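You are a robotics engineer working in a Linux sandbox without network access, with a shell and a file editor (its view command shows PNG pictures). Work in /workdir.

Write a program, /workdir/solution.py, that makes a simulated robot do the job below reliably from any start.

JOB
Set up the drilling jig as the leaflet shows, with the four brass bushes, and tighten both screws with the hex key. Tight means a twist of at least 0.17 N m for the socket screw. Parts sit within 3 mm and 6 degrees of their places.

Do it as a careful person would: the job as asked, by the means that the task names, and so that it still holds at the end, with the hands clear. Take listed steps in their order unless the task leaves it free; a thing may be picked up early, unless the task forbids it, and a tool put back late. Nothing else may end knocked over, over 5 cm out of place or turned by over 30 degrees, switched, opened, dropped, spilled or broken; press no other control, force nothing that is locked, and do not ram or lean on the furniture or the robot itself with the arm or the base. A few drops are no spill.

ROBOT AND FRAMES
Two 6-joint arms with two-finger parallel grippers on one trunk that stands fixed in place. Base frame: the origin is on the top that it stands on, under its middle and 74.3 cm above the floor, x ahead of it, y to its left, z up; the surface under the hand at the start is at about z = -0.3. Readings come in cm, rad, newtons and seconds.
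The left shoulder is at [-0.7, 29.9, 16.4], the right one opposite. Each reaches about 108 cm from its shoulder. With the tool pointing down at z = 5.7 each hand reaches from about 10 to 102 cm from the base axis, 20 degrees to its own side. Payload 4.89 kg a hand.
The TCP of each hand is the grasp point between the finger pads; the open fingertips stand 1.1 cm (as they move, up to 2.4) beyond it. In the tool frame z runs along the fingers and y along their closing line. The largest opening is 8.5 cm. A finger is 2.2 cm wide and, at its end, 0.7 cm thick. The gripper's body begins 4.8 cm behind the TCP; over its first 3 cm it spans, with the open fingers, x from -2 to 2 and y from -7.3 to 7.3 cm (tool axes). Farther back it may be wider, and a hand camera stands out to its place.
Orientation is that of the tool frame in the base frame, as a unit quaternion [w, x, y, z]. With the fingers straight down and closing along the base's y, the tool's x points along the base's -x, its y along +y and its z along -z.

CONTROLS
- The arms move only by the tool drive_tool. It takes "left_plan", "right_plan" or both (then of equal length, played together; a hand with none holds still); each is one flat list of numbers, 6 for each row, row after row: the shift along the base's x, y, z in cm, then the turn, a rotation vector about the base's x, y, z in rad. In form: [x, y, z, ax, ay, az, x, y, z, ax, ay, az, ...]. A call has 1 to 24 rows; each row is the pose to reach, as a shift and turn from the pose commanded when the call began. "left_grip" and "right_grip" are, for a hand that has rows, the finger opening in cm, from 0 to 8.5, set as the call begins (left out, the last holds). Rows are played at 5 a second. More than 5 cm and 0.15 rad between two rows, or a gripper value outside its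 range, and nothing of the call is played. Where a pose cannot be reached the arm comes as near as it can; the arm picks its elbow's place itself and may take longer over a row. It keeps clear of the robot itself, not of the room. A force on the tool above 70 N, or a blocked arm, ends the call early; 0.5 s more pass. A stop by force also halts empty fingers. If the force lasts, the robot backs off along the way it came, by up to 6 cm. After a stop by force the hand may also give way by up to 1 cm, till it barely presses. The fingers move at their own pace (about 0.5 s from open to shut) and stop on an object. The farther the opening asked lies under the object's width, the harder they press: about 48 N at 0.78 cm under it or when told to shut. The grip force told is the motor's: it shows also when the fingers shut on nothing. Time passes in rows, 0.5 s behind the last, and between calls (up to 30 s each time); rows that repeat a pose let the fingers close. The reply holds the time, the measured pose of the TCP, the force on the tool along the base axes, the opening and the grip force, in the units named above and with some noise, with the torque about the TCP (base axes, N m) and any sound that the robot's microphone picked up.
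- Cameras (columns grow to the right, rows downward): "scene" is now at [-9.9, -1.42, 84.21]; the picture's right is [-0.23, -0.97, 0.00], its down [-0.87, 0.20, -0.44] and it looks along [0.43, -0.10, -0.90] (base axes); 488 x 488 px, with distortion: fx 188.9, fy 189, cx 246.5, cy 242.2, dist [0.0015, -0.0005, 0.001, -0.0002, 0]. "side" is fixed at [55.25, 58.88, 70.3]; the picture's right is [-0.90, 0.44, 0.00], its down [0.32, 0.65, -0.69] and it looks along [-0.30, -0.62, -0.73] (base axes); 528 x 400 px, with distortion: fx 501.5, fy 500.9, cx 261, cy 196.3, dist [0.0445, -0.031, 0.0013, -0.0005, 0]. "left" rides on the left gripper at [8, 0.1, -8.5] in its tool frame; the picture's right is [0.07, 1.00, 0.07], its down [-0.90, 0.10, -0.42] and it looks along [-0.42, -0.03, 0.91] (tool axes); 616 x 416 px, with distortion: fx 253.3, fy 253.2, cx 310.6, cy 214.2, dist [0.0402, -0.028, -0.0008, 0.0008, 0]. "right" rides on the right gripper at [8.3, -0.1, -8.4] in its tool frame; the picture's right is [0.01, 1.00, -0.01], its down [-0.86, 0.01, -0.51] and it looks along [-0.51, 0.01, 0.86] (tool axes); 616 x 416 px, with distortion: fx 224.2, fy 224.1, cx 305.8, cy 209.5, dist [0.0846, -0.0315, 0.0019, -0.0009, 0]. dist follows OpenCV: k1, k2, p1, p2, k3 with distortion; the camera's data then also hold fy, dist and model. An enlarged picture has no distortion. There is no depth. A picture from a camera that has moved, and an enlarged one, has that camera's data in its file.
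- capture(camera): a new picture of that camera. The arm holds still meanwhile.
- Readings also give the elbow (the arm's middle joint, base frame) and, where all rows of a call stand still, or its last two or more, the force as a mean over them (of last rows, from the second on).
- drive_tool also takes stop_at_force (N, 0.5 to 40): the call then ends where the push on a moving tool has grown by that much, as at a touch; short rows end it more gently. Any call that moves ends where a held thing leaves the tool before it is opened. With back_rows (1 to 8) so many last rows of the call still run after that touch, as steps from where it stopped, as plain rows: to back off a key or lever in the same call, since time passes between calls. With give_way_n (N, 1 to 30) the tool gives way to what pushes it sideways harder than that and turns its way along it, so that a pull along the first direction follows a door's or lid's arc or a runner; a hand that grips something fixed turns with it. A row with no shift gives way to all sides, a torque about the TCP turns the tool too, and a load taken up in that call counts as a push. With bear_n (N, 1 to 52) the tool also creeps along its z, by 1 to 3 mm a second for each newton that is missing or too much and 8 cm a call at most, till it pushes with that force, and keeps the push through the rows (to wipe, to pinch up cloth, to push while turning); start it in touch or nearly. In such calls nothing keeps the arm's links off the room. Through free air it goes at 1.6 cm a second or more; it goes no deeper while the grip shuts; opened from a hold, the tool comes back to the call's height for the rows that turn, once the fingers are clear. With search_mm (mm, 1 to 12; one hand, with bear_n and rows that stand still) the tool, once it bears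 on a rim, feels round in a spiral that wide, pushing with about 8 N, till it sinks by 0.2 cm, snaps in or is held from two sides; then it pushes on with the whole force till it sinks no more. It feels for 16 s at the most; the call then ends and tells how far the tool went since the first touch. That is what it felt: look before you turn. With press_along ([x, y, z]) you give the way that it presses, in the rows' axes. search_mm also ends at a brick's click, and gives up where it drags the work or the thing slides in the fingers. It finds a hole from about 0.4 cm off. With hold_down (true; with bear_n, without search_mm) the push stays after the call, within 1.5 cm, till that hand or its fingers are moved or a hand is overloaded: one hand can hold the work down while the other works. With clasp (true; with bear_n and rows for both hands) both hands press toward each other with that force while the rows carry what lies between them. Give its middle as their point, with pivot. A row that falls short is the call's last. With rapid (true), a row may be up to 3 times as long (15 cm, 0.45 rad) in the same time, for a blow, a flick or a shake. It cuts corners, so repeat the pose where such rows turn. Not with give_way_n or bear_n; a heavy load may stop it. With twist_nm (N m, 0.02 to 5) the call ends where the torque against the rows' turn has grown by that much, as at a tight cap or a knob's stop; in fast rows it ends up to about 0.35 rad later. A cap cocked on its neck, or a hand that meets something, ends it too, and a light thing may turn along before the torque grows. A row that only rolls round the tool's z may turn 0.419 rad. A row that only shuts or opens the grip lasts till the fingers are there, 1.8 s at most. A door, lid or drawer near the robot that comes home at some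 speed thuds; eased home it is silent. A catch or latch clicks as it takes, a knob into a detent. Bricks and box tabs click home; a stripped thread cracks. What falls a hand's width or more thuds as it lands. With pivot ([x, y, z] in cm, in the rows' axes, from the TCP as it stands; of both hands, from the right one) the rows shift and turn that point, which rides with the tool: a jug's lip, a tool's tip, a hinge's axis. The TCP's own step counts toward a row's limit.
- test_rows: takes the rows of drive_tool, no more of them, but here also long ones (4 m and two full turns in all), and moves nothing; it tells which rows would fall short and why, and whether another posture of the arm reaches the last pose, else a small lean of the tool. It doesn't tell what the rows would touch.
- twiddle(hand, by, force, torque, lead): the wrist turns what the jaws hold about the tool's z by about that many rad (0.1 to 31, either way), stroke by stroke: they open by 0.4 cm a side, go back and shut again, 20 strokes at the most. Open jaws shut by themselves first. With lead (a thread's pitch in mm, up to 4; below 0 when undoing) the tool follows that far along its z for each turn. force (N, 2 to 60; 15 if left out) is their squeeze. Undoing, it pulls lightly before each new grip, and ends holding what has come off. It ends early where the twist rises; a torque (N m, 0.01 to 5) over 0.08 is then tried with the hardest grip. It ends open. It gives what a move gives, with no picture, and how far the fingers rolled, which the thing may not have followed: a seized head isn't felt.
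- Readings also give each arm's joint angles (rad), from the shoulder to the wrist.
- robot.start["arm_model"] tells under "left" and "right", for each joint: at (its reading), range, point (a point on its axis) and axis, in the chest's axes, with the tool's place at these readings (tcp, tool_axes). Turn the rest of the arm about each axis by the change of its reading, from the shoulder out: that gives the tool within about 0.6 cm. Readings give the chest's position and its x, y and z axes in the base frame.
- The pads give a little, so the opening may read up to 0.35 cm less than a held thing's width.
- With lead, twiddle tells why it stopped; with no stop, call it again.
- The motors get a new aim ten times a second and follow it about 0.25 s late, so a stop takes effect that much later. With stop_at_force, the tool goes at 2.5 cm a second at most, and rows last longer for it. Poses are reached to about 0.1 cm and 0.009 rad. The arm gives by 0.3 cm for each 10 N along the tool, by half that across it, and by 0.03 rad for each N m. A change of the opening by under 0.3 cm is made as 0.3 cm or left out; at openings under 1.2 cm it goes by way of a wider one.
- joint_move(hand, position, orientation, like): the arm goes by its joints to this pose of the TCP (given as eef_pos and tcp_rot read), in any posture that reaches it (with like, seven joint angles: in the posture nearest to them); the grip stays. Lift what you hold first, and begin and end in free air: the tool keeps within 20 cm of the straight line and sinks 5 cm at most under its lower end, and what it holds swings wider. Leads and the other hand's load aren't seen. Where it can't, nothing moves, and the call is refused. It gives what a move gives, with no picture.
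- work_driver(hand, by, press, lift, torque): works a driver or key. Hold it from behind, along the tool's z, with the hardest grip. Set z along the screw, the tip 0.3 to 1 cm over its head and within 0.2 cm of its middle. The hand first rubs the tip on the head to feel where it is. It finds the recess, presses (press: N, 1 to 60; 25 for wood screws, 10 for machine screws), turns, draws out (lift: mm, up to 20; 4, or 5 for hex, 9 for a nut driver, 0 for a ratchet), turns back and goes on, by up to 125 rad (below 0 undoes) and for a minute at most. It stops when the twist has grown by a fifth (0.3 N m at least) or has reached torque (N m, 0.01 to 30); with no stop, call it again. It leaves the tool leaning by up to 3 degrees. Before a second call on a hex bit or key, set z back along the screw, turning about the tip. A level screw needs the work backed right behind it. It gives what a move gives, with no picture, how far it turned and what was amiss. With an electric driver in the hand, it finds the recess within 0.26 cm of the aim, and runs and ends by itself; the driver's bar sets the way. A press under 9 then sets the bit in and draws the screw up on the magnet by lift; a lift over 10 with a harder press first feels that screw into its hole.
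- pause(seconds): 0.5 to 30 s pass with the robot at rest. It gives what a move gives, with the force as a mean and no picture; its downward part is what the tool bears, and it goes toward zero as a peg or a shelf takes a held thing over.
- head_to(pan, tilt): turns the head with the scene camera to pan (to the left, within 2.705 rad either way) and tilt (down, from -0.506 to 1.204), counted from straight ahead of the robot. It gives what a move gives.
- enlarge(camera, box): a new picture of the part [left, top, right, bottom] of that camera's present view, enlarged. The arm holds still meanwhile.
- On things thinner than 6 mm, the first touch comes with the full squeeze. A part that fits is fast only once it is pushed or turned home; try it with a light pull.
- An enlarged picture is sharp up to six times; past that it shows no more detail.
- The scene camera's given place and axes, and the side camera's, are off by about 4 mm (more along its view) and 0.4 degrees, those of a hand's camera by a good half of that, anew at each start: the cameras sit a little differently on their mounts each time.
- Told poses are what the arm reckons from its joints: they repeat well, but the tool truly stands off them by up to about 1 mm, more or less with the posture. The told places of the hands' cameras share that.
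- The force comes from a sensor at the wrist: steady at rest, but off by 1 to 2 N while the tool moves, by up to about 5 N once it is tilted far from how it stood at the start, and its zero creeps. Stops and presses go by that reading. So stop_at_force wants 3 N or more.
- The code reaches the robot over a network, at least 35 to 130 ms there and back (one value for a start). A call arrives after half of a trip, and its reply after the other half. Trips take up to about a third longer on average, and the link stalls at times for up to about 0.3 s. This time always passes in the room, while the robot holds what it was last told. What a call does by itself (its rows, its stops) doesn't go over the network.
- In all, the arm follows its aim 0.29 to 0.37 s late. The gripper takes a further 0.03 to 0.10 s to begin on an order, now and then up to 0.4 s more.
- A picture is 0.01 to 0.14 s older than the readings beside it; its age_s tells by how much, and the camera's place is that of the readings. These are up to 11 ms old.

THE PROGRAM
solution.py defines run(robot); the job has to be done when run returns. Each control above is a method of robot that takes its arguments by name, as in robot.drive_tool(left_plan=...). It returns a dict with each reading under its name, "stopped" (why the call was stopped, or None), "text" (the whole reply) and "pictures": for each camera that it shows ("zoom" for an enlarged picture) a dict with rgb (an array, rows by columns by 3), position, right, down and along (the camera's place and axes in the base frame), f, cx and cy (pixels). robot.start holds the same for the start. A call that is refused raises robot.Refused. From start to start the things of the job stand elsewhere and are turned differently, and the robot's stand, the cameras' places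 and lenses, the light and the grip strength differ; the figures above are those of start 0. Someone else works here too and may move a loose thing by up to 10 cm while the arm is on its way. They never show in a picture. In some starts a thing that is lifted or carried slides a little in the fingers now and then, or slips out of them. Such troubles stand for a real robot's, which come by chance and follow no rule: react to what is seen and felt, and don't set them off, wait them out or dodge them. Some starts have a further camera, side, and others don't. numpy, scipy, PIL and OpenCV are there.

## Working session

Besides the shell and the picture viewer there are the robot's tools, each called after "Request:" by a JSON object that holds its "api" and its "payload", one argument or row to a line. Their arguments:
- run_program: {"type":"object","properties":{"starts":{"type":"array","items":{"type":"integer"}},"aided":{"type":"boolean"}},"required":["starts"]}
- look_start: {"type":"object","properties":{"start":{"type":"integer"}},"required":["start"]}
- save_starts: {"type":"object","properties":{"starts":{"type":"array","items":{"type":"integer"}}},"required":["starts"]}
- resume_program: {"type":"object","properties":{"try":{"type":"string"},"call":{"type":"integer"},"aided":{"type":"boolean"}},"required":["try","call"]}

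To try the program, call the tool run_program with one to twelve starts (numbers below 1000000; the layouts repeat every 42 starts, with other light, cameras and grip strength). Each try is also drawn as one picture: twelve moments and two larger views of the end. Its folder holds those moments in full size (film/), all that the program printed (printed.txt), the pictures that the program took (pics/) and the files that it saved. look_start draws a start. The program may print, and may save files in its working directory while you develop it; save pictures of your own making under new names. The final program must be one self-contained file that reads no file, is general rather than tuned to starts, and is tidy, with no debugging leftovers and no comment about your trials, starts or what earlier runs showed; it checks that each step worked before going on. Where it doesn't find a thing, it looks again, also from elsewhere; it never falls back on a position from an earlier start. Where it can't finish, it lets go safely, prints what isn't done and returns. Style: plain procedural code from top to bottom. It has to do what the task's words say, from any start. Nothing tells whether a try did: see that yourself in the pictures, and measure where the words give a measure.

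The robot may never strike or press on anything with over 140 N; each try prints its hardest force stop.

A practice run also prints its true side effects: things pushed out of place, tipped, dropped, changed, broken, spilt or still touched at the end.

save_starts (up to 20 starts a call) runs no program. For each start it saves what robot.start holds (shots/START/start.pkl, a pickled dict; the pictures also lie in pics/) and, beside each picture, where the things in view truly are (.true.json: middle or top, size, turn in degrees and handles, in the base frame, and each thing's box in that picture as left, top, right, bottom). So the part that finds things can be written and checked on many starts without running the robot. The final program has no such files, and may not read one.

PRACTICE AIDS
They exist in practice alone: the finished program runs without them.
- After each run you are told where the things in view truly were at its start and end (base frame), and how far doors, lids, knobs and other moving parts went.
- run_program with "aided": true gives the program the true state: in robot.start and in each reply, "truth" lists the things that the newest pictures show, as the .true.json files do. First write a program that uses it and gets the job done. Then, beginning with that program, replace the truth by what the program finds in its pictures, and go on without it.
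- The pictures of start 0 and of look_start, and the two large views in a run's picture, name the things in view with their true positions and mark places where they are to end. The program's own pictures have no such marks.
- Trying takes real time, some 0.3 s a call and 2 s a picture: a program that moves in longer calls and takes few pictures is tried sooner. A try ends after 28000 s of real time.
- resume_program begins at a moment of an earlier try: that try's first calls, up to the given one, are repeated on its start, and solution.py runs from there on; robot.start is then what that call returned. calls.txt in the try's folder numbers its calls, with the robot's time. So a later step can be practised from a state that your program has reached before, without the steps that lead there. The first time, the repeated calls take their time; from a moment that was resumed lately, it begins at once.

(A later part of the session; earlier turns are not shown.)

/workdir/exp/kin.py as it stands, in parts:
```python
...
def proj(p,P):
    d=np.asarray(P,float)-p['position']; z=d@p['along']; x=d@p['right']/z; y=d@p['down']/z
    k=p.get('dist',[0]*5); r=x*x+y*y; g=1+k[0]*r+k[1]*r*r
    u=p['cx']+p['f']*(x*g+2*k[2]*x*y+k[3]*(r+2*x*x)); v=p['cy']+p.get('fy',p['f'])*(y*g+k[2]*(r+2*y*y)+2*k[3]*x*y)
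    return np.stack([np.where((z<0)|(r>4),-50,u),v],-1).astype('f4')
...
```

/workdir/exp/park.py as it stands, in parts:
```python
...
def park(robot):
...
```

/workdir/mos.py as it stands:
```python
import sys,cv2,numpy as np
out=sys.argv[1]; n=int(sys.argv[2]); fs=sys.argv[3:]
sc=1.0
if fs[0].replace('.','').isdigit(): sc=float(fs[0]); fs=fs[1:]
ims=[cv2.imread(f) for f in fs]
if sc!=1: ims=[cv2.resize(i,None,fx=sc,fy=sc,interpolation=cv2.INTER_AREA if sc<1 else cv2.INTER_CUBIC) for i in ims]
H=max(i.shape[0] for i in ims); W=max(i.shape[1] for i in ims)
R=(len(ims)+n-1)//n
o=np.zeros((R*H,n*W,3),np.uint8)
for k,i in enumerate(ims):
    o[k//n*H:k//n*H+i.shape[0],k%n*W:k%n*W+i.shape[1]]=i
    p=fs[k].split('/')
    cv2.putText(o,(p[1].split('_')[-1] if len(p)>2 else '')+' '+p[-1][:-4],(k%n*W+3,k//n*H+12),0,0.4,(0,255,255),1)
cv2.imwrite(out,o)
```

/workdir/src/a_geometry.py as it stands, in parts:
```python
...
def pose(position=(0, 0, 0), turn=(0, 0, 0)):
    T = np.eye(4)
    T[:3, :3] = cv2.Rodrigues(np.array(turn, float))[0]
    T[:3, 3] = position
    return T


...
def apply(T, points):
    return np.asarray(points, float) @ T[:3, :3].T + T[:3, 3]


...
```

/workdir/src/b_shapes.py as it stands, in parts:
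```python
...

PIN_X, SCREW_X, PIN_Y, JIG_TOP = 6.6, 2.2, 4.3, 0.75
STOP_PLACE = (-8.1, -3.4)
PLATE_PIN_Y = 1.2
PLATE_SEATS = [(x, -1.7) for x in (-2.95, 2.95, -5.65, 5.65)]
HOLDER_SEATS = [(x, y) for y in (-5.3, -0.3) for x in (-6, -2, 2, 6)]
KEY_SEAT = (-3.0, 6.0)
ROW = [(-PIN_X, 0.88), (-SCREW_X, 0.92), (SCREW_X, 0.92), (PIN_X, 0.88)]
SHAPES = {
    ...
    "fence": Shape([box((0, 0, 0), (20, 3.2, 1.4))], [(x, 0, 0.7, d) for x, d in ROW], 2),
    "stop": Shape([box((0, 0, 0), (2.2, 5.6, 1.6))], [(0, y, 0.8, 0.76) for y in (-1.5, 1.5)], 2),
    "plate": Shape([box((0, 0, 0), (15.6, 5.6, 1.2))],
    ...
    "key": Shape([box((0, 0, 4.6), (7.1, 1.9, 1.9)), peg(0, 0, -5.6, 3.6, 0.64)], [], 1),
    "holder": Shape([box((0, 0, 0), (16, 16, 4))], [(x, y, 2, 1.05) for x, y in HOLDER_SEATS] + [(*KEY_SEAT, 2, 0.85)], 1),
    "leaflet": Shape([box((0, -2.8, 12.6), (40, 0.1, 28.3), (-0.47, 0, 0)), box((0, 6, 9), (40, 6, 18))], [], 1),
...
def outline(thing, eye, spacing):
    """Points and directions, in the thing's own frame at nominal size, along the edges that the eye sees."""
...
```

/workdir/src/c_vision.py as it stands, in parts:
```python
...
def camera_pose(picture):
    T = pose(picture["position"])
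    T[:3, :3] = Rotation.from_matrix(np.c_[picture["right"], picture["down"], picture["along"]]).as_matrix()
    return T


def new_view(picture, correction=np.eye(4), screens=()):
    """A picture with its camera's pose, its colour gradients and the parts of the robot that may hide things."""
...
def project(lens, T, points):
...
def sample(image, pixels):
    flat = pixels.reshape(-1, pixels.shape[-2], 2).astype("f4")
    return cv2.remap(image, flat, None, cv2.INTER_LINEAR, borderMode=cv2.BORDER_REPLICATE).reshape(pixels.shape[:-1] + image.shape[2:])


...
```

View /workdir/pics/a.png

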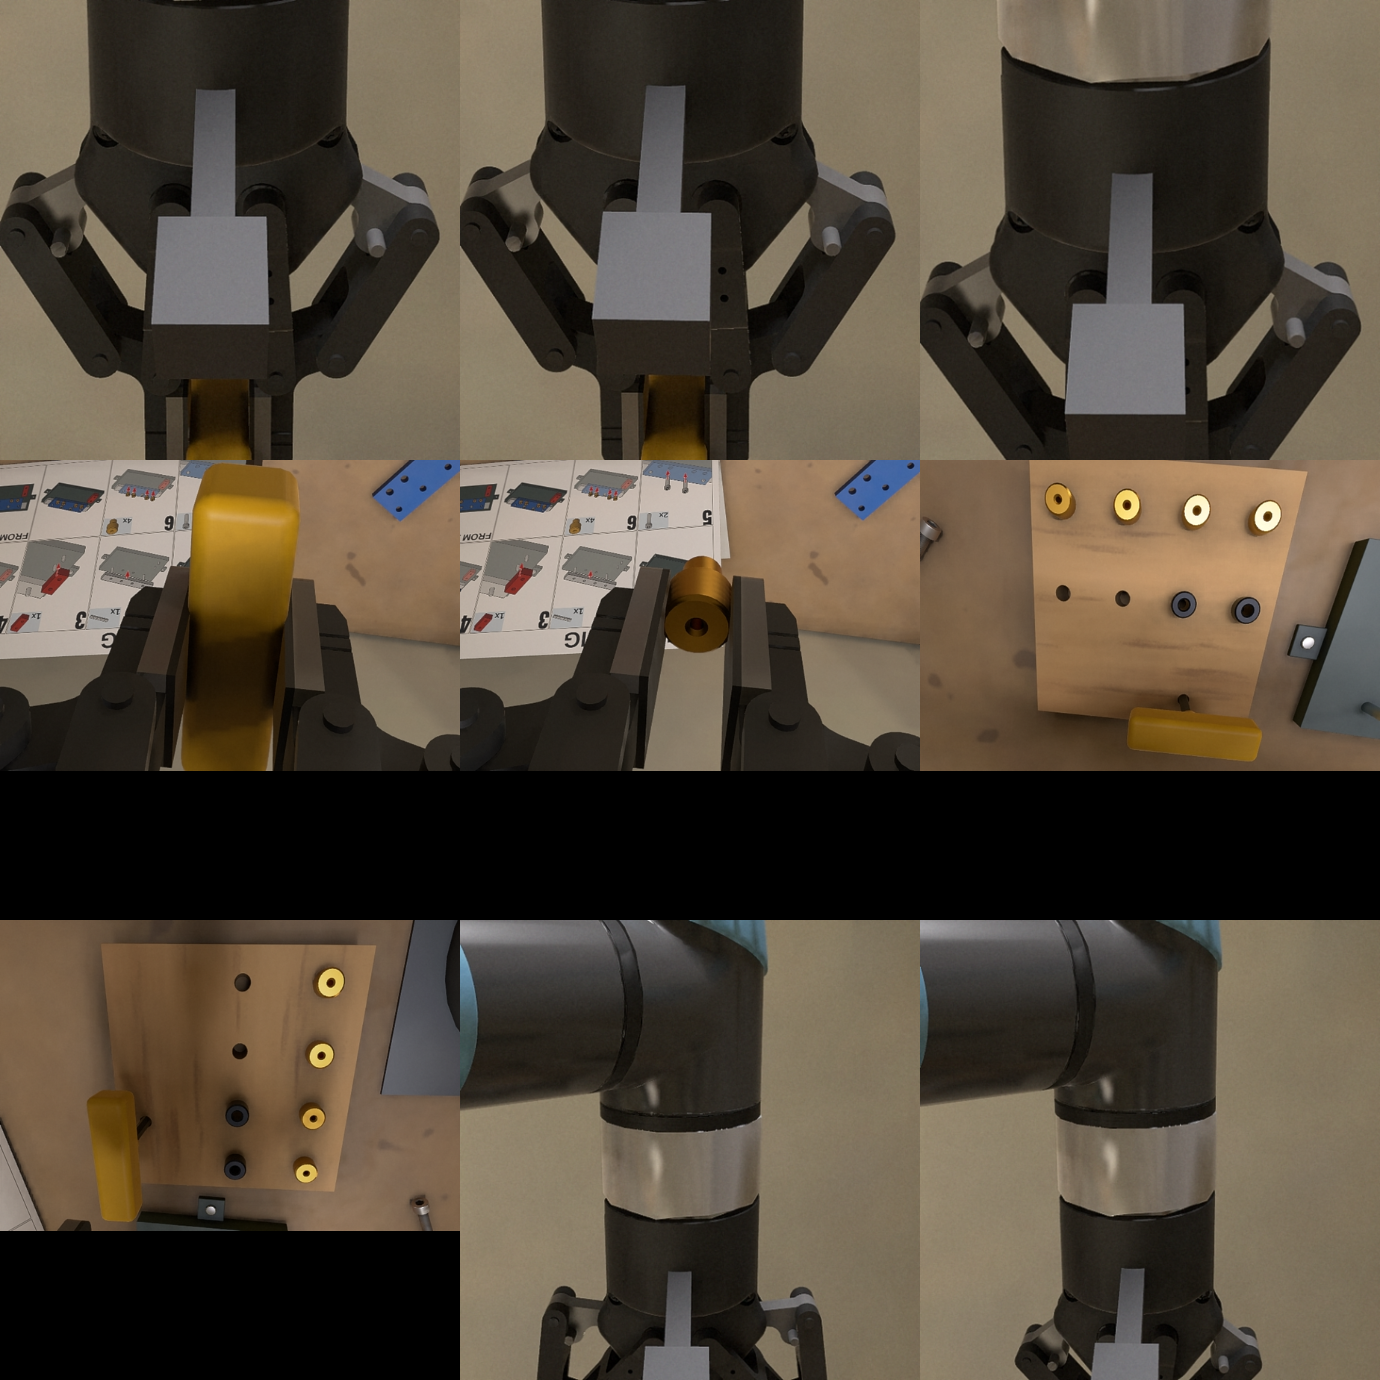

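```bash
cd /workdir && ls runs/002_start1/pics runs/005_start6/pics runs/006_start6/pics pics | head -60; python3 -c "
import json
for s in (0,1,2,3,4,5,6):
    for c in ('scene','side'):
        try: d=json.load(open(f'shots/{s}/pics/000_{c}.true.json'))
        except: continue
        if s==0 and c=='scene': print(d.keys() if isinstance(d,dict) else d[0])
        L=d['things'] if isinstance(d,dict) else d
        for t in L:
            if t['name'] in ('leaflet','hex key') and c=='scene': print(s,t)
"
```

```text
pics:
a.png
sc0.png
sc1.png
sc2.png
sc3.png
top0.png
top1.png

runs/002_start1/pics:
000_left.json
000_left.png
000_right.json
000_right.png
000_scene.json
000_scene.png
000_side.json
000_side.png

runs/005_start6/pics:
000_left.json
000_left.png
000_right.json
000_right.png
000_scene.json
000_scene.png
000_side.json
000_side.png
001_zoom.json
001_zoom.png
002_zoom.json
002_zoom.png
003_zoom.json
003_zoom.png
004_zoom.json
004_zoom.png
005_zoom.json
005_zoom.png
006_zoom.json
006_zoom.png
007_zoom.json
007_zoom.png
008_zoom.json
008_zoom.png

runs/006_start6/pics:
000_left.json
000_left.png
000_right.json
000_right.png
000_scene.json
000_scene.png
000_side.json
000_side.png
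003_left.json
003_left.png
004_zoom.json
004_zoom.png
007_left.json
007_left.png
dict_keys(['time_s', 'things'])
0 {'name': 'leaflet', 'centre': [54.2, -19.0, 12.4], 'size': [40.1, 18.4, 25.3], 'yaw': -81.0, 'tilt': 0, 'foot_top_z': [-0.3, 25.0], 'box': [203, 144, 289, 225]}
0 {'name': 'hex key', 'centre': [33.2, -31.0, 5.7], 'size': [7.1, 2.0, 11.1], 'yaw': -91.0, 'tilt': 0, 'foot_top_z': [0.1, 11.2]}
1 {'name': 'leaflet', 'centre': [55.3, -0.5, 12.4], 'size': [40.8, 18.7, 25.8], 'yaw': -107.0, 'tilt': 0, 'foot_top_z': [-0.5, 25.3], 'box': [202, 123, 323, 223]}
1 {'name': 'hex key', 'centre': [22.8, -10.8, 5.2], 'size': [6.9, 1.9, 10.8], 'yaw': -51.0, 'tilt': 0, 'foot_top_z': [-0.2, 10.6], 'box': [280, 246, 299, 264]}
2 {'name': 'hex key', 'centre': [25.3, -69.2, 6.0], 'size': [7.7, 2.1, 11.9], 'yaw': -94.0, 'tilt': 0, 'foot_top_z': [0.1, 12.0], 'box': [278, 182, 293, 196]}
3 {'name': 'hex key', 'centre': [41.6, -19.6, 6.2], 'size': [7.8, 2.2, 12.1], 'yaw': -98.0, 'tilt': 0, 'foot_top_z': [0.1, 12.2], 'box': [328, 253, 348, 268]}
3 {'name': 'leaflet', 'centre': [60.9, 6.9, 12.6], 'size': [40.8, 18.7, 25.8], 'yaw': -85.0, 'tilt': 0, 'foot_top_z': [-0.3, 25.4], 'box': [243, 175, 339, 248]}
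4 {'name': 'leaflet', 'centre': [48.9, -7.6, 12.3], 'size': [39.4, 18.1, 24.9], 'yaw': -101.0, 'tilt': 0, 'foot_top_z': [-0.1, 24.8], 'box': [245, 172, 350, 256]}
4 {'name': 'hex key', 'centre': [31.5, -24.5, 5.5], 'size': [6.8, 1.9, 10.6], 'yaw': -93.0, 'tilt': 0, 'foot_top_z': [0.3, 10.8], 'box': [315, 253, 332, 264]}
5 {'name': 'leaflet', 'centre': [46.7, -1.4, 13.2], 'size': [43.7, 20.0, 27.6], 'yaw': -87.0, 'tilt': 0, 'foot_top_z': [-0.6, 27.0], 'box': [227, 169, 325, 243]}
5 {'name': 'hex key', 'centre': [17.7, -19.1, 5.0], 'size': [6.7, 1.8, 10.4], 'yaw': -85.0, 'tilt': 0, 'foot_top_z': [-0.2, 10.1], 'box': [293, 268, 309, 275]}
6 {'name': 'leaflet', 'centre': [49.7, 0.2, 14.0], 'size': [44.4, 20.3, 28.0], 'yaw': -89.0, 'tilt': 0, 'foot_top_z': [0.0, 28.0], 'box': [152, 132, 290, 227]}
6 {'name': 'hex key', 'centre': [31.8, -23.1, 5.8], 'size': [7.0, 1.9, 10.9], 'yaw': -93.0, 'tilt': 0, 'foot_top_z': [0.3, 11.3], 'box': [283, 220, 305, 233]}
```

View /workdir/runs/006_start6/pics/004_zoom.png

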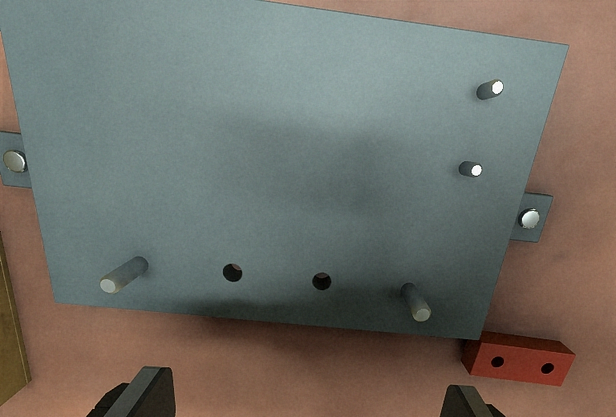

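```bash
cd /workdir && python3 mos.py pics/a.png 4 0.6 runs/005_start6/pics/00[1-8]_zoom.png
```

```text
(no output)
```

View /workdir/pics/a.png

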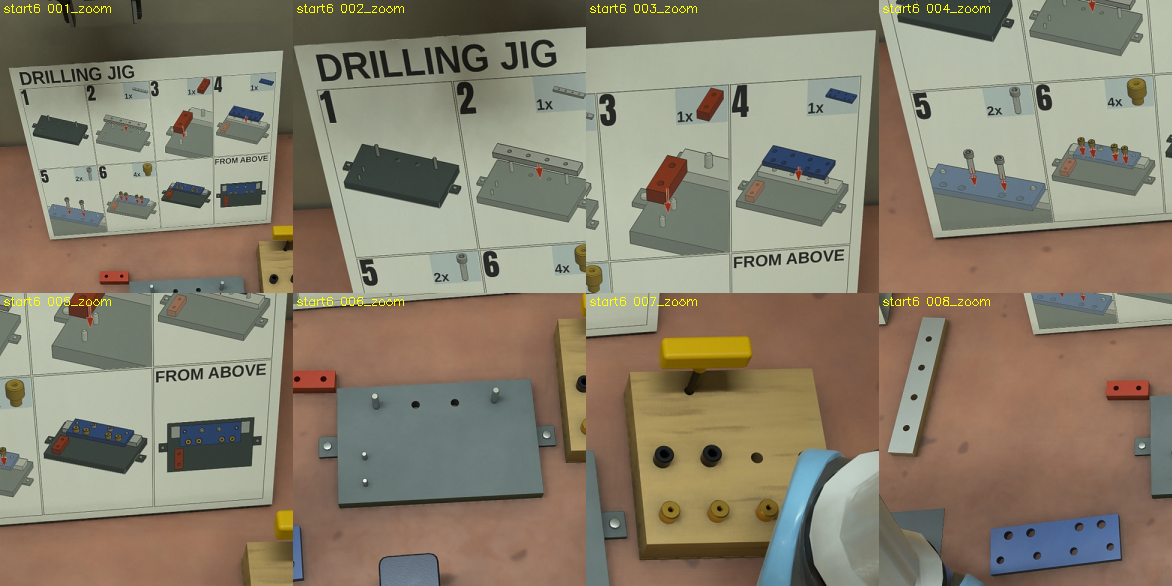

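```bash
cd /workdir && cat > lib.py <<'E'
import glob,pickle,time,json,sys,os
for _f in sorted(glob.glob('/workdir/src/*.py')): exec(compile(open(_f).read(),_f,'exec'))
np.set_printoptions(suppress=True,precision=2,linewidth=200)
def truth(s):
    out={}
    for f in sorted(glob.glob(f'/workdir/shots/{s}/pics/*.true.json')):
        for t in json.load(open(f))['things']: out[(t['name'],*t['centre'])]=t
    return list(out.values())
def mosaic(ims,n,path='/workdir/pics/a.png'):
    h=max(i.shape[0] for i in ims); w=max(i.shape[1] for i in ims)
    M=np.zeros((h*((len(ims)+n-1)//n),w*n,3),'u1')
    for k,i in enumerate(ims): M[k//n*h:k//n*h+i.shape[0],k%n*w:k%n*w+i.shape[1]]=i
    cv2.imwrite(path,M[...,::-1])
def label(im,s):
    im=np.ascontiguousarray(im); cv2.putText(im,str(s),(3,14),0,.5,(255,255,0),1); return im
def draw(view,things,im=None,col=(0,255,0),k=1):
    im=cv2.resize(view.rgb,None,fx=k,fy=k,interpolation=cv2.INTER_CUBIC) if im is None else im
    for t in things:
        p,_=outline(t,view.eye,.08)
        for u in project(view.lens,view.T,apply(t.T,p*t.scale)): cv2.circle(im,tuple(int(round((a+.5)*k-.5)) for a in u),0,col,-1)
    return im
E
cat > t.py <<'E'
from lib import *
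from collections import Counter
C=Counter();D=Counter()
for s in sorted(map(int,os.listdir('shots'))):
    T=truth(s)
    for t in T: C[t['name'],t['tilt']]+=1
    H=[t for t in T if t['name']=='bush holder']
    if H:
        h=H[0]; A=inv(pose(h['centre'],(0,0,np.radians(h['yaw'])))); sc=h['size'][0]/16
        for t in T:
            if t['name'] in('brass bush','black bush'): p=apply(A,t['centre'])/sc; D[t['name'],int(round(p[0])),int(round(p[1]+.5))]+=1
            if t['name']=='hex key': D['key',(t['yaw']-h['yaw'])%360]+=1
print(C);print(D)
ims=[]
for s in (0,1,2,3,4,5,22,27,28,33,35,37):
    d=pickle.load(open(f'runs/009_start{s}/survey.pkl','rb'))
    v=new_view(d['wide'][0])
    g=np.stack(np.meshgrid(np.arange(95,-25,-.5),np.arange(90,-135,-.5),-.4,indexing='ij'),-1)[:,:,0]
    ims.append(label(sample(v.rgb,project(v.lens,v.T,g)),s))
mosaic(ims,3)
E
python3 t.py
```

```text
Counter({('brass bush', 0): 181, ('socket screw', 84): 91, ('black bush', 0): 83, ('jig fence', 0): 47, ('side stop', 0): 47, ('bush plate', 0): 47, ('hex key', 0): 46, ('leaflet', 0): 43, ('bush holder', 0): 41, ('cabinet leg', 0): 21, ('socket screw', 85): 1})
Counter({('key', 0.0): 41, ('black bush', -2, 0): 41, ('brass bush', -6, -5): 40, ('brass bush', -2, -5): 40, ('brass bush', 2, -5): 40, ('brass bush', 6, -5): 40, ('black bush', -6, 0): 40})
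```

View /workdir/pics/a.png

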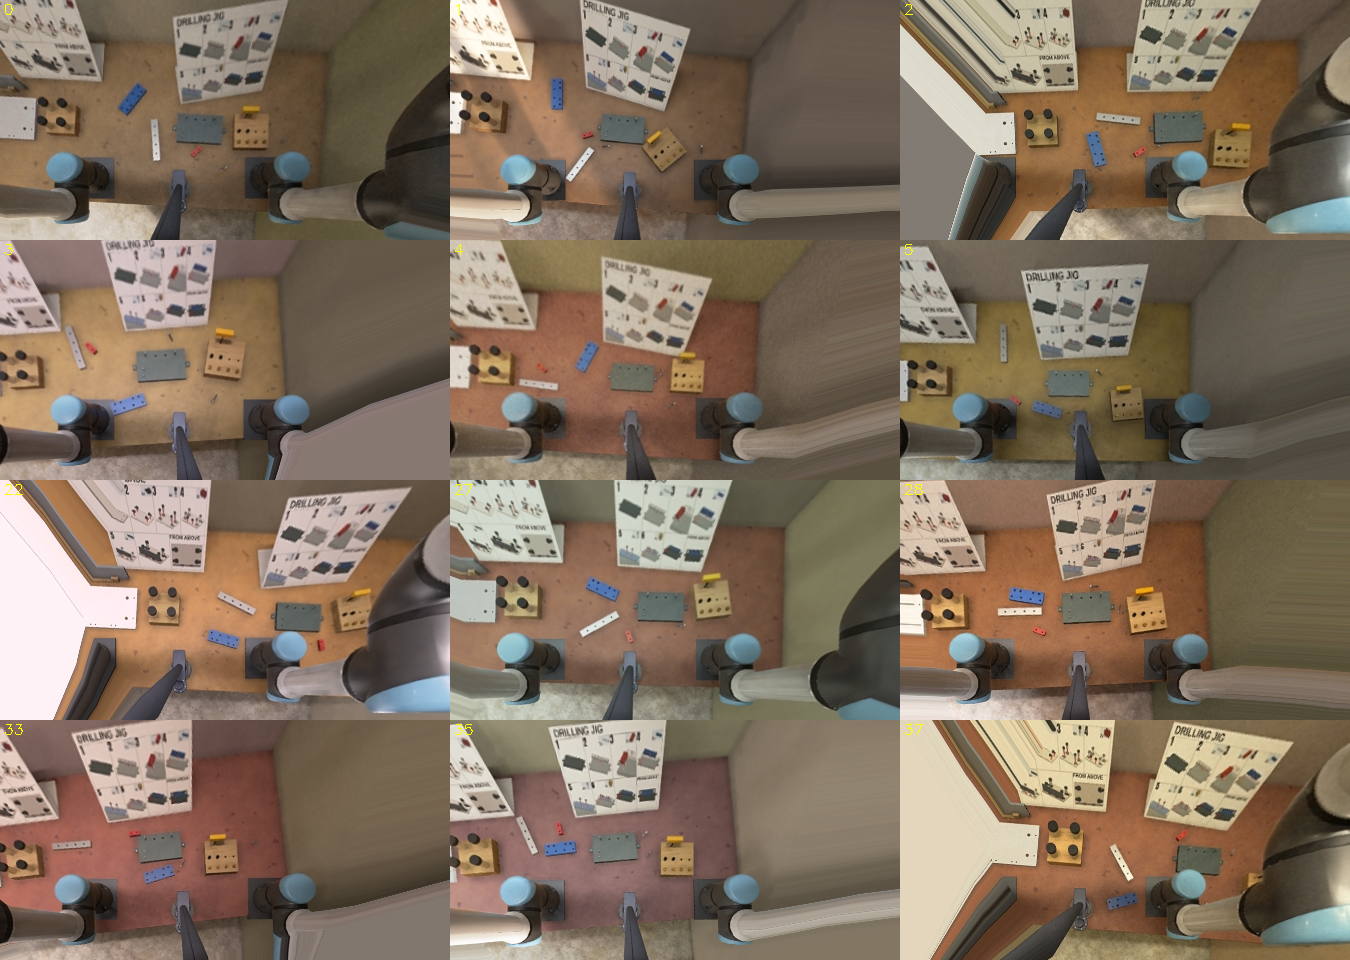

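```bash
cd /workdir && python3 - <<'E'
import re
s=open('src/b_shapes.py').read()
s=s.replace("6.6, 2.2, 4.3, 0.75","6.6, 2.2, 4.22, 0.75").replace("(-8.1, -3.4)","(-8.0, -3.27)").replace("for y in (-5.3, -0.3)","for y in (-5.5, -0.5)").replace("0.8, 0.76) for y","0.8, 0.73) for y").replace("(x, y, 2, 1.05)","(x, y, 2, 1.0)").replace("2, 0.85)","2, 0.87)").replace("(-PIN_X, 0.88), (-SCREW_X, 0.92), (SCREW_X, 0.92), (PIN_X, 0.88)","(-PIN_X, 0.87), (-SCREW_X, 0.91), (SCREW_X, 0.91), (PIN_X, 0.87)")
open('src/b_shapes.py','w').write(s)
E
cat > exp/e5.py <<'E'
def run(robot):
    r=park(robot)
    out={'start':robot.start,'parked':{k:v for k,v in r.items() if k!='pictures'},'tiles':[]}
    p=out['wide']=robot.capture(camera='scene')['pictures']['scene']
    yc=(p['position']-p['along']*p['position'][2]/p['along'][2])[1]
    uv=proj(p,[[x,yc+y,0] for x in (-6,60) for y in (-62,62)])
    lo,hi=np.clip(uv.min(0),0,488),np.clip(uv.max(0),0,488)
    side=int(max(82,.48*p['f'])); n=np.minimum(np.ceil((hi-lo)/side-.2),488//side).astype(int)
    lo=np.clip((lo+hi-n*side)/2,0,488-n*side).astype(int)
    out['tiles']=[[robot.enlarge(camera='scene',box=[int(v) for v in (lo[0]+i*side,lo[1]+j*side,lo[0]+i*side+side,lo[1]+j*side+side)])['pictures']['zoom'] for i in range(n[0])] for j in range(n[1])]
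    pickle.dump(out,open('survey.pkl','wb'))
E
cat > t.py <<'E'
from lib import *
for s in sorted(map(int,os.listdir('shots')))[:42]:
    d=pickle.load(open(f'shots/{s}/start.pkl','rb')); p=d['pictures']['scene']
    aim=p['position']-p['along']*p['position'][2]/p['along'][2]
    P=np.array([t['centre'] for t in truth(s) if t['name'] not in('leaflet','cabinet leg')])
    print(s,p['rgb'].shape[:2],int(p['f']),aim[:2].round(),P.min(0)[:2].round(),P.max(0)[:2].round(),np.delete(d['left_joint angles'],2).round(1),np.delete(d['right_joint angles'],2).round(1),d['pictures']['left']['rgb'].shape[:2])
E
python3 t.py
```

```text
0 (488, 488) 188 [ 30. -11.] [ 10. -51.] [44. 23.] [0.5 0.4 1.2 1.6 1.6 0.5] [-1.3 -0.6  2.   1.4  1.6 -1.3] (416, 616)
1 (488, 488) 250 [29. -1.] [ 12. -36.] [49. 36.] [0.3 0.1 1.6 1.7 1.6 0.3] [-0.   0.   1.7  1.7  1.6 -0. ] (416, 616)
2 (488, 488) 224 [ 27. -45.] [ 12. -78.] [45. -8.] [0.7 0.1 1.5 1.6 1.6 0.7] [-1.7 -0.3  2.   1.7  1.6 -1.7] (416, 616)
3 (488, 488) 198 [47. 20.] [ 13. -27.] [47. 51.] [-0.2  0.   1.5  1.5  1.6 -0.2] [0.2 0.1 1.6 1.7 1.6 0.2] (416, 616)
4 (488, 488) 185 [29. 11.] [ 12. -32.] [36. 45.] [0.2 0.  1.7 1.7 1.6 0.2] [0.1 0.2 1.6 1.7 1.6 0.1] (416, 616)
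5 (488, 488) 173 [25.  9.] [  7. -28.] [43. 38.] [-0.   0.   1.6  1.6  1.6 -0. ] [ 0.3 -0.1  1.9  1.7  1.6  0.3] (416, 616)
6 (488, 488) 236 [27. -4.] [ 10. -44.] [33. 37.] [0.4 0.3 1.3 1.5 1.6 0.4] [-0.4 -0.2  1.7  1.5  1.6 -0.4] (416, 616)
7 (488, 488) 188 [17.  2.] [  1. -33.] [39. 36.] [0.3 0.2 1.4 1.6 1.6 0.3] [-0.3 -0.   1.8  1.8  1.6 -0.3] (416, 616)
8 (488, 488) 228 [32.  3.] [  6. -27.] [40. 31.] [0.1 0.2 1.4 1.6 1.6 0.1] [-0.   0.2  1.6  1.8  1.6 -0. ] (416, 616)
9 (488, 488) 238 [31.  8.] [ 13. -33.] [48. 45.] [-0.3 -0.   1.6  1.6  1.6 -0.3] [0.4 0.  1.5 1.6 1.6 0.4] (416, 616)
10 (488, 488) 228 [24.  1.] [  3. -37.] [34. 26.] [0.  0.1 1.7 1.8 1.6 0. ] [0.2 0.  1.6 1.6 1.6 0.2] (416, 616)
11 (488, 488) 222 [23.  5.] [ 15. -27.] [43. 35.] [ 0.1 -0.1  1.8  1.7  1.6  0.1] [0.4 0.2 1.4 1.6 1.6 0.4] (416, 616)
12 (488, 488) 239 [35.  1.] [ 19. -39.] [44. 34.] [0.4 0.2 1.3 1.5 1.6 0.4] [-0.1 -0.1  1.7  1.6  1.6 -0.1] (416, 616)
13 (488, 488) 209 [32.  6.] [  8. -29.] [38. 27.] [0.2 0.2 1.6 1.8 1.6 0.2] [ 0.  -0.1  1.9  1.8  1.6  0. ] (416, 616)
14 (488, 488) 190 [31. -0.] [ 15. -37.] [47. 36.] [0.2 0.1 1.5 1.6 1.6 0.2] [0.  0.2 1.4 1.6 1.6 0. ] (416, 616)
15 (488, 488) 246 [26.  3.] [  8. -30.] [39. 33.] [0.2 0.  1.8 1.8 1.6 0.2] [ 0.1 -0.   1.7  1.7  1.6  0.1] (416, 616)
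16 (488, 488) 206 [37.  3.] [ 17. -37.] [52. 26.] [0.4 0.3 1.4 1.6 1.6 0.4] [-0.3  0.1  1.6  1.7  1.6 -0.3] (416, 616)
17 (488, 488) 180 [ 23. -24.] [ 18. -68.] [42. -4.] [0.7 0.1 1.5 1.7 1.6 0.7] [-1.3 -0.2  2.   1.8  1.6 -1.3] (416, 616)
18 (488, 488) 246 [24. -5.] [ 18. -38.] [48. 31.] [0.3 0.1 1.5 1.7 1.6 0.3] [-0.2 -0.   1.7  1.7  1.6 -0.2] (416, 616)
19 (488, 488) 216 [28.  9.] [ 17. -27.] [48. 47.] [ 0.1 -0.   1.8  1.7  1.6  0.1] [0.2 0.1 1.6 1.7 1.6 0.2] (416, 616)
20 (488, 488) 210 [28.  1.] [  8. -40.] [51. 33.] [0.4 0.  1.8 1.8 1.6 0.4] [-0.  -0.   1.6  1.6  1.6 -0. ] (416, 616)
21 (488, 488) 234 [ 25. -37.] [ 15. -76.] [41. -4.] [0.7 0.1 1.4 1.6 1.6 0.7] [-1.5  0.   1.6  1.6  1.6 -1.5] (416, 616)
22 (488, 488) 219 [ 25. -49.] [  1. -98.] [ 33. -21.] [0.6 0.3 1.4 1.7 1.6 0.6] [-1.3  0.1  1.6  1.8  1.6 -1.3] (416, 616)
23 (488, 488) 242 [22. -6.] [ 15. -42.] [41. 30.] [0.4 0.  1.5 1.5 1.6 0.4] [-0.   0.   1.8  1.8  1.6 -0. ] (416, 616)
24 (488, 488) 251 [31. -2.] [  7. -30.] [41. 29.] [0.3 0.1 1.4 1.5 1.6 0.3] [-0.2  0.1  1.5  1.6  1.6 -0.2] (416, 616)
25 (488, 488) 198 [33. -1.] [ 19. -46.] [48. 32.] [0.4 0.2 1.4 1.6 1.6 0.4] [-0.2 -0.2  1.8  1.6  1.6 -0.2] (416, 616)
26 (488, 488) 228 [18.  4.] [  3. -33.] [40. 45.] [0.3 0.1 1.6 1.7 1.6 0.3] [-0.1 -0.2  1.9  1.7  1.6 -0.1] (416, 616)
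27 (488, 488) 196 [ 23. -14.] [ 15. -55.] [40. 15.] [0.6 0.3 1.4 1.7 1.6 0.6] [-1.7 -0.6  2.   1.4  1.6 -1.7] (416, 616)
28 (488, 488) 256 [29. -2.] [ 19. -39.] [42. 29.] [0.3 0.4 1.3 1.7 1.6 0.3] [-1.1 -0.6  2.1  1.5  1.6 -1.1] (416, 616)
29 (488, 488) 244 [45.  2.] [ 16. -38.] [36. 36.] [0.4 0.5 1.2 1.7 1.6 0.4] [-0.3 -0.3  2.1  1.8  1.6 -0.3] (416, 616)
30 (488, 488) 247 [24. 15.] [  4. -22.] [33. 46.] [-0.4 -0.   1.8  1.8  1.6 -0.4] [0.4 0.2 1.5 1.7 1.6 0.4] (416, 616)
31 (488, 488) 224 [22. -3.] [ 16. -34.] [49. 32.] [ 0.1 -0.   1.6  1.6  1.6  0.1] [0.1 0.1 1.6 1.7 1.6 0.1] (416, 616)
32 (488, 488) 197 [ 21. -42.] [ 12. -92.] [ 39. -18.] [0.7 0.2 1.5 1.7 1.6 0.7] [-1.3  0.1  1.6  1.7  1.6 -1.3] (416, 616)
33 (488, 488) 216 [52. 18.] [ 18. -18.] [38. 55.] [-0.1  0.2  1.5  1.7  1.6 -0.1] [ 0.  -0.   1.7  1.7  1.6  0. ] (416, 616)
34 (488, 488) 194 [26. -1.] [ 13. -38.] [49. 39.] [0.4 0.2 1.3 1.6 1.6 0.4] [-0.1 -0.   1.7  1.7  1.6 -0.1] (416, 616)
35 (488, 488) 230 [47.  8.] [ 19. -29.] [41. 50.] [-0.1 -0.   1.8  1.8  1.6 -0.1] [0.3 0.1 1.6 1.7 1.6 0.3] (416, 616)
36 (488, 488) 205 [35. -1.] [  6. -44.] [46. 31.] [0.4 0.3 1.4 1.7 1.6 0.4] [-0.2  0.1  1.6  1.7  1.6 -0.2] (416, 616)
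37 (488, 488) 230 [ 15. -50.] [  1. -94.] [ 36. -20.] [0.7 0.2 1.4 1.6 1.6 0.7] [-1.3 -0.2  1.9  1.7  1.6 -1.3] (416, 616)
38 (488, 488) 249 [27. -1.] [  6. -42.] [39. 33.] [ 0.1 -0.1  1.7  1.6  1.6  0.1] [0.3 0.2 1.6 1.8 1.6 0.3] (416, 616)
39 (488, 488) 191 [22. -7.] [ 16. -43.] [39. 29.] [0.3 0.5 1.2 1.7 1.6 0.3] [-0.4 -0.1  1.7  1.6  1.6 -0.4] (416, 616)
40 (488, 488) 259 [27. -0.] [ 14. -44.] [44. 33.] [0.4 0.2 1.5 1.8 1.6 0.4] [-0.1 -0.1  1.8  1.7  1.6 -0.1] (416, 616)
41 (488, 488) 239 [35.  7.] [ 16. -40.] [48. 41.] [0.3 0.1 1.6 1.7 1.6 0.3] [ 0.  -0.   1.6  1.6  1.6  0. ] (416, 616)
```

```bash
cd /workdir && cat > t.py <<'E'
from lib import *
d=pickle.load(open('runs/008_start2/probe.pkl','rb'))
print(type(d),len(d)); 
from collections import Counter
import re
print(d[0]); print(Counter((k,re.sub(r'[\d\.\-]+','#',t)[:150]) for k,Q,t in d).most_common(8))
ims=[]
for s,c in ((3,(12,30)),(5,(10,32)),(0,(0,0)),(22,(0,0))):
    d=pickle.load(open(f'runs/009_start{s}/survey.pkl','rb'))
    p=min(d['tiles'],key=lambda p:norm(project(p,camera_pose(p),[*c,0])-244)); ims.append(p['rgb'])
for s in (0,1,3,4,5,6):
    d=pickle.load(open(f'shots/{s}/start.pkl','rb'))
    if 'side' in d['pictures']:
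        p=d['pictures']['side']; im=p['rgb'].copy()
        for z in range(0,80,5): cv2.circle(im,tuple(project(p,camera_pose(p),[0,0,z]).astype(int).tolist()),2,(255,0,0),-1)
        if len(ims)<6: ims.append(im); print(p['position'])
mosaic(ims,3)
E
python3 t.py
```

```text
<class 'list'> 700
(0, array([[-0.54, -0.25,  1.77,  1.51,  1.57, -0.71],
       [-0.77, -0.22,  1.86,  1.64,  1.57, -1.12],
       [-1.01, -0.2 ,  1.95,  1.76,  1.57, -1.52],
       [-1.24, -0.17,  2.05,  1.88,  1.57, -1.93],
       [-1.48, -0.14,  2.14,  2.  ,  1.57, -2.34],
       [-1.49, -0.17,  2.17,  2.  ,  1.57, -2.35],
       [-1.5 , -0.21,  2.2 ,  1.99,  1.57, -2.36],
       [-1.52, -0.25,  2.23,  1.98,  1.57, -2.38],
       [-1.53, -0.29,  2.25,  1.97,  1.57, -2.39],
       [-1.54, -0.33,  2.28,  1.95,  1.57, -2.4 ],
       [-1.56, -0.37,  2.3 ,  1.93,  1.57, -2.42],
       [-1.58, -0.41,  2.33,  1.91,  1.57, -2.44],
       [-1.6 , -0.46,  2.35,  1.89,  1.57, -2.46],
       [-1.62, -0.51,  2.37,  1.87,  1.57, -2.48],
       [-1.64, -0.56,  2.4 ,  1.84,  1.57, -2.5 ],
       [-1.67, -0.61,  2.41,  1.81,  1.57, -2.53],
       [-1.7 , -0.66,  2.43,  1.77,  1.57, -2.56],
       [-1.73, -0.72,  2.45,  1.73,  1.57, -2.59],
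       [-1.77, -0.78,  2.47,  1.69,  1.57, -2.63],
       [-1.81, -0.84,  2.48,  1.64,  1.57, -2.67],
       [-1.86, -0.9 ,  2.49,  1.59,  1.57, -2.72],
       [-1.92, -0.97,  2.5 ,  1.53,  1.57, -2.78],
       [-1.99, -1.05,  2.5 ,  1.46,  1.57, -2.85],
       [-2.08, -1.13,  2.51,  1.38,  1.57, -2.94]]), 'every row is in reach')
[((2, "right hand would fall short: row #, #, #, # (row #: the arm would meet the robot's body; short by # cm and # rad; no clear posture reaches the last po"), 33), ((1, "right hand would fall short: row #, #, # (row #: the arm would meet the robot's body; short by # cm and # rad; no clear posture reaches the last pose "), 26), ((0, "right hand would fall short: row #, #, # (row #: the arm would meet the robot's body; short by # cm and # rad; no clear posture reaches the last pose "), 26), ((0, "right hand would fall short: row #, #, #, # (row #: the arm would meet the robot's body; short by # cm and # rad; no clear posture reaches the last po"), 25), ((1, "right hand would fall short: row #, #, #, # (row #: the arm would meet the robot's body; short by # cm and # rad; no clear posture reaches the last po"), 24), ((3, 'right hand would fall short: row #, #, #, #, #, #, #, #, #, #, #, #, #, #, #, #, #, #, #, # (row #: joint # at its end (# is at the shoulder); short b'), 21), ((2, "right hand would fall short: row #, #, # (row #: the arm would meet the robot's body; short by # cm and # rad; no clear posture reaches the last pose "), 20), ((6, 'right hand would fall short: row #, #, #, #, # (row #: the arm would meet the other arm; short by # cm and # rad; no clear posture reaches the last po'), 16)]
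[55.25 58.88 70.3 ]
[-13.36   2.62 103.77]
```

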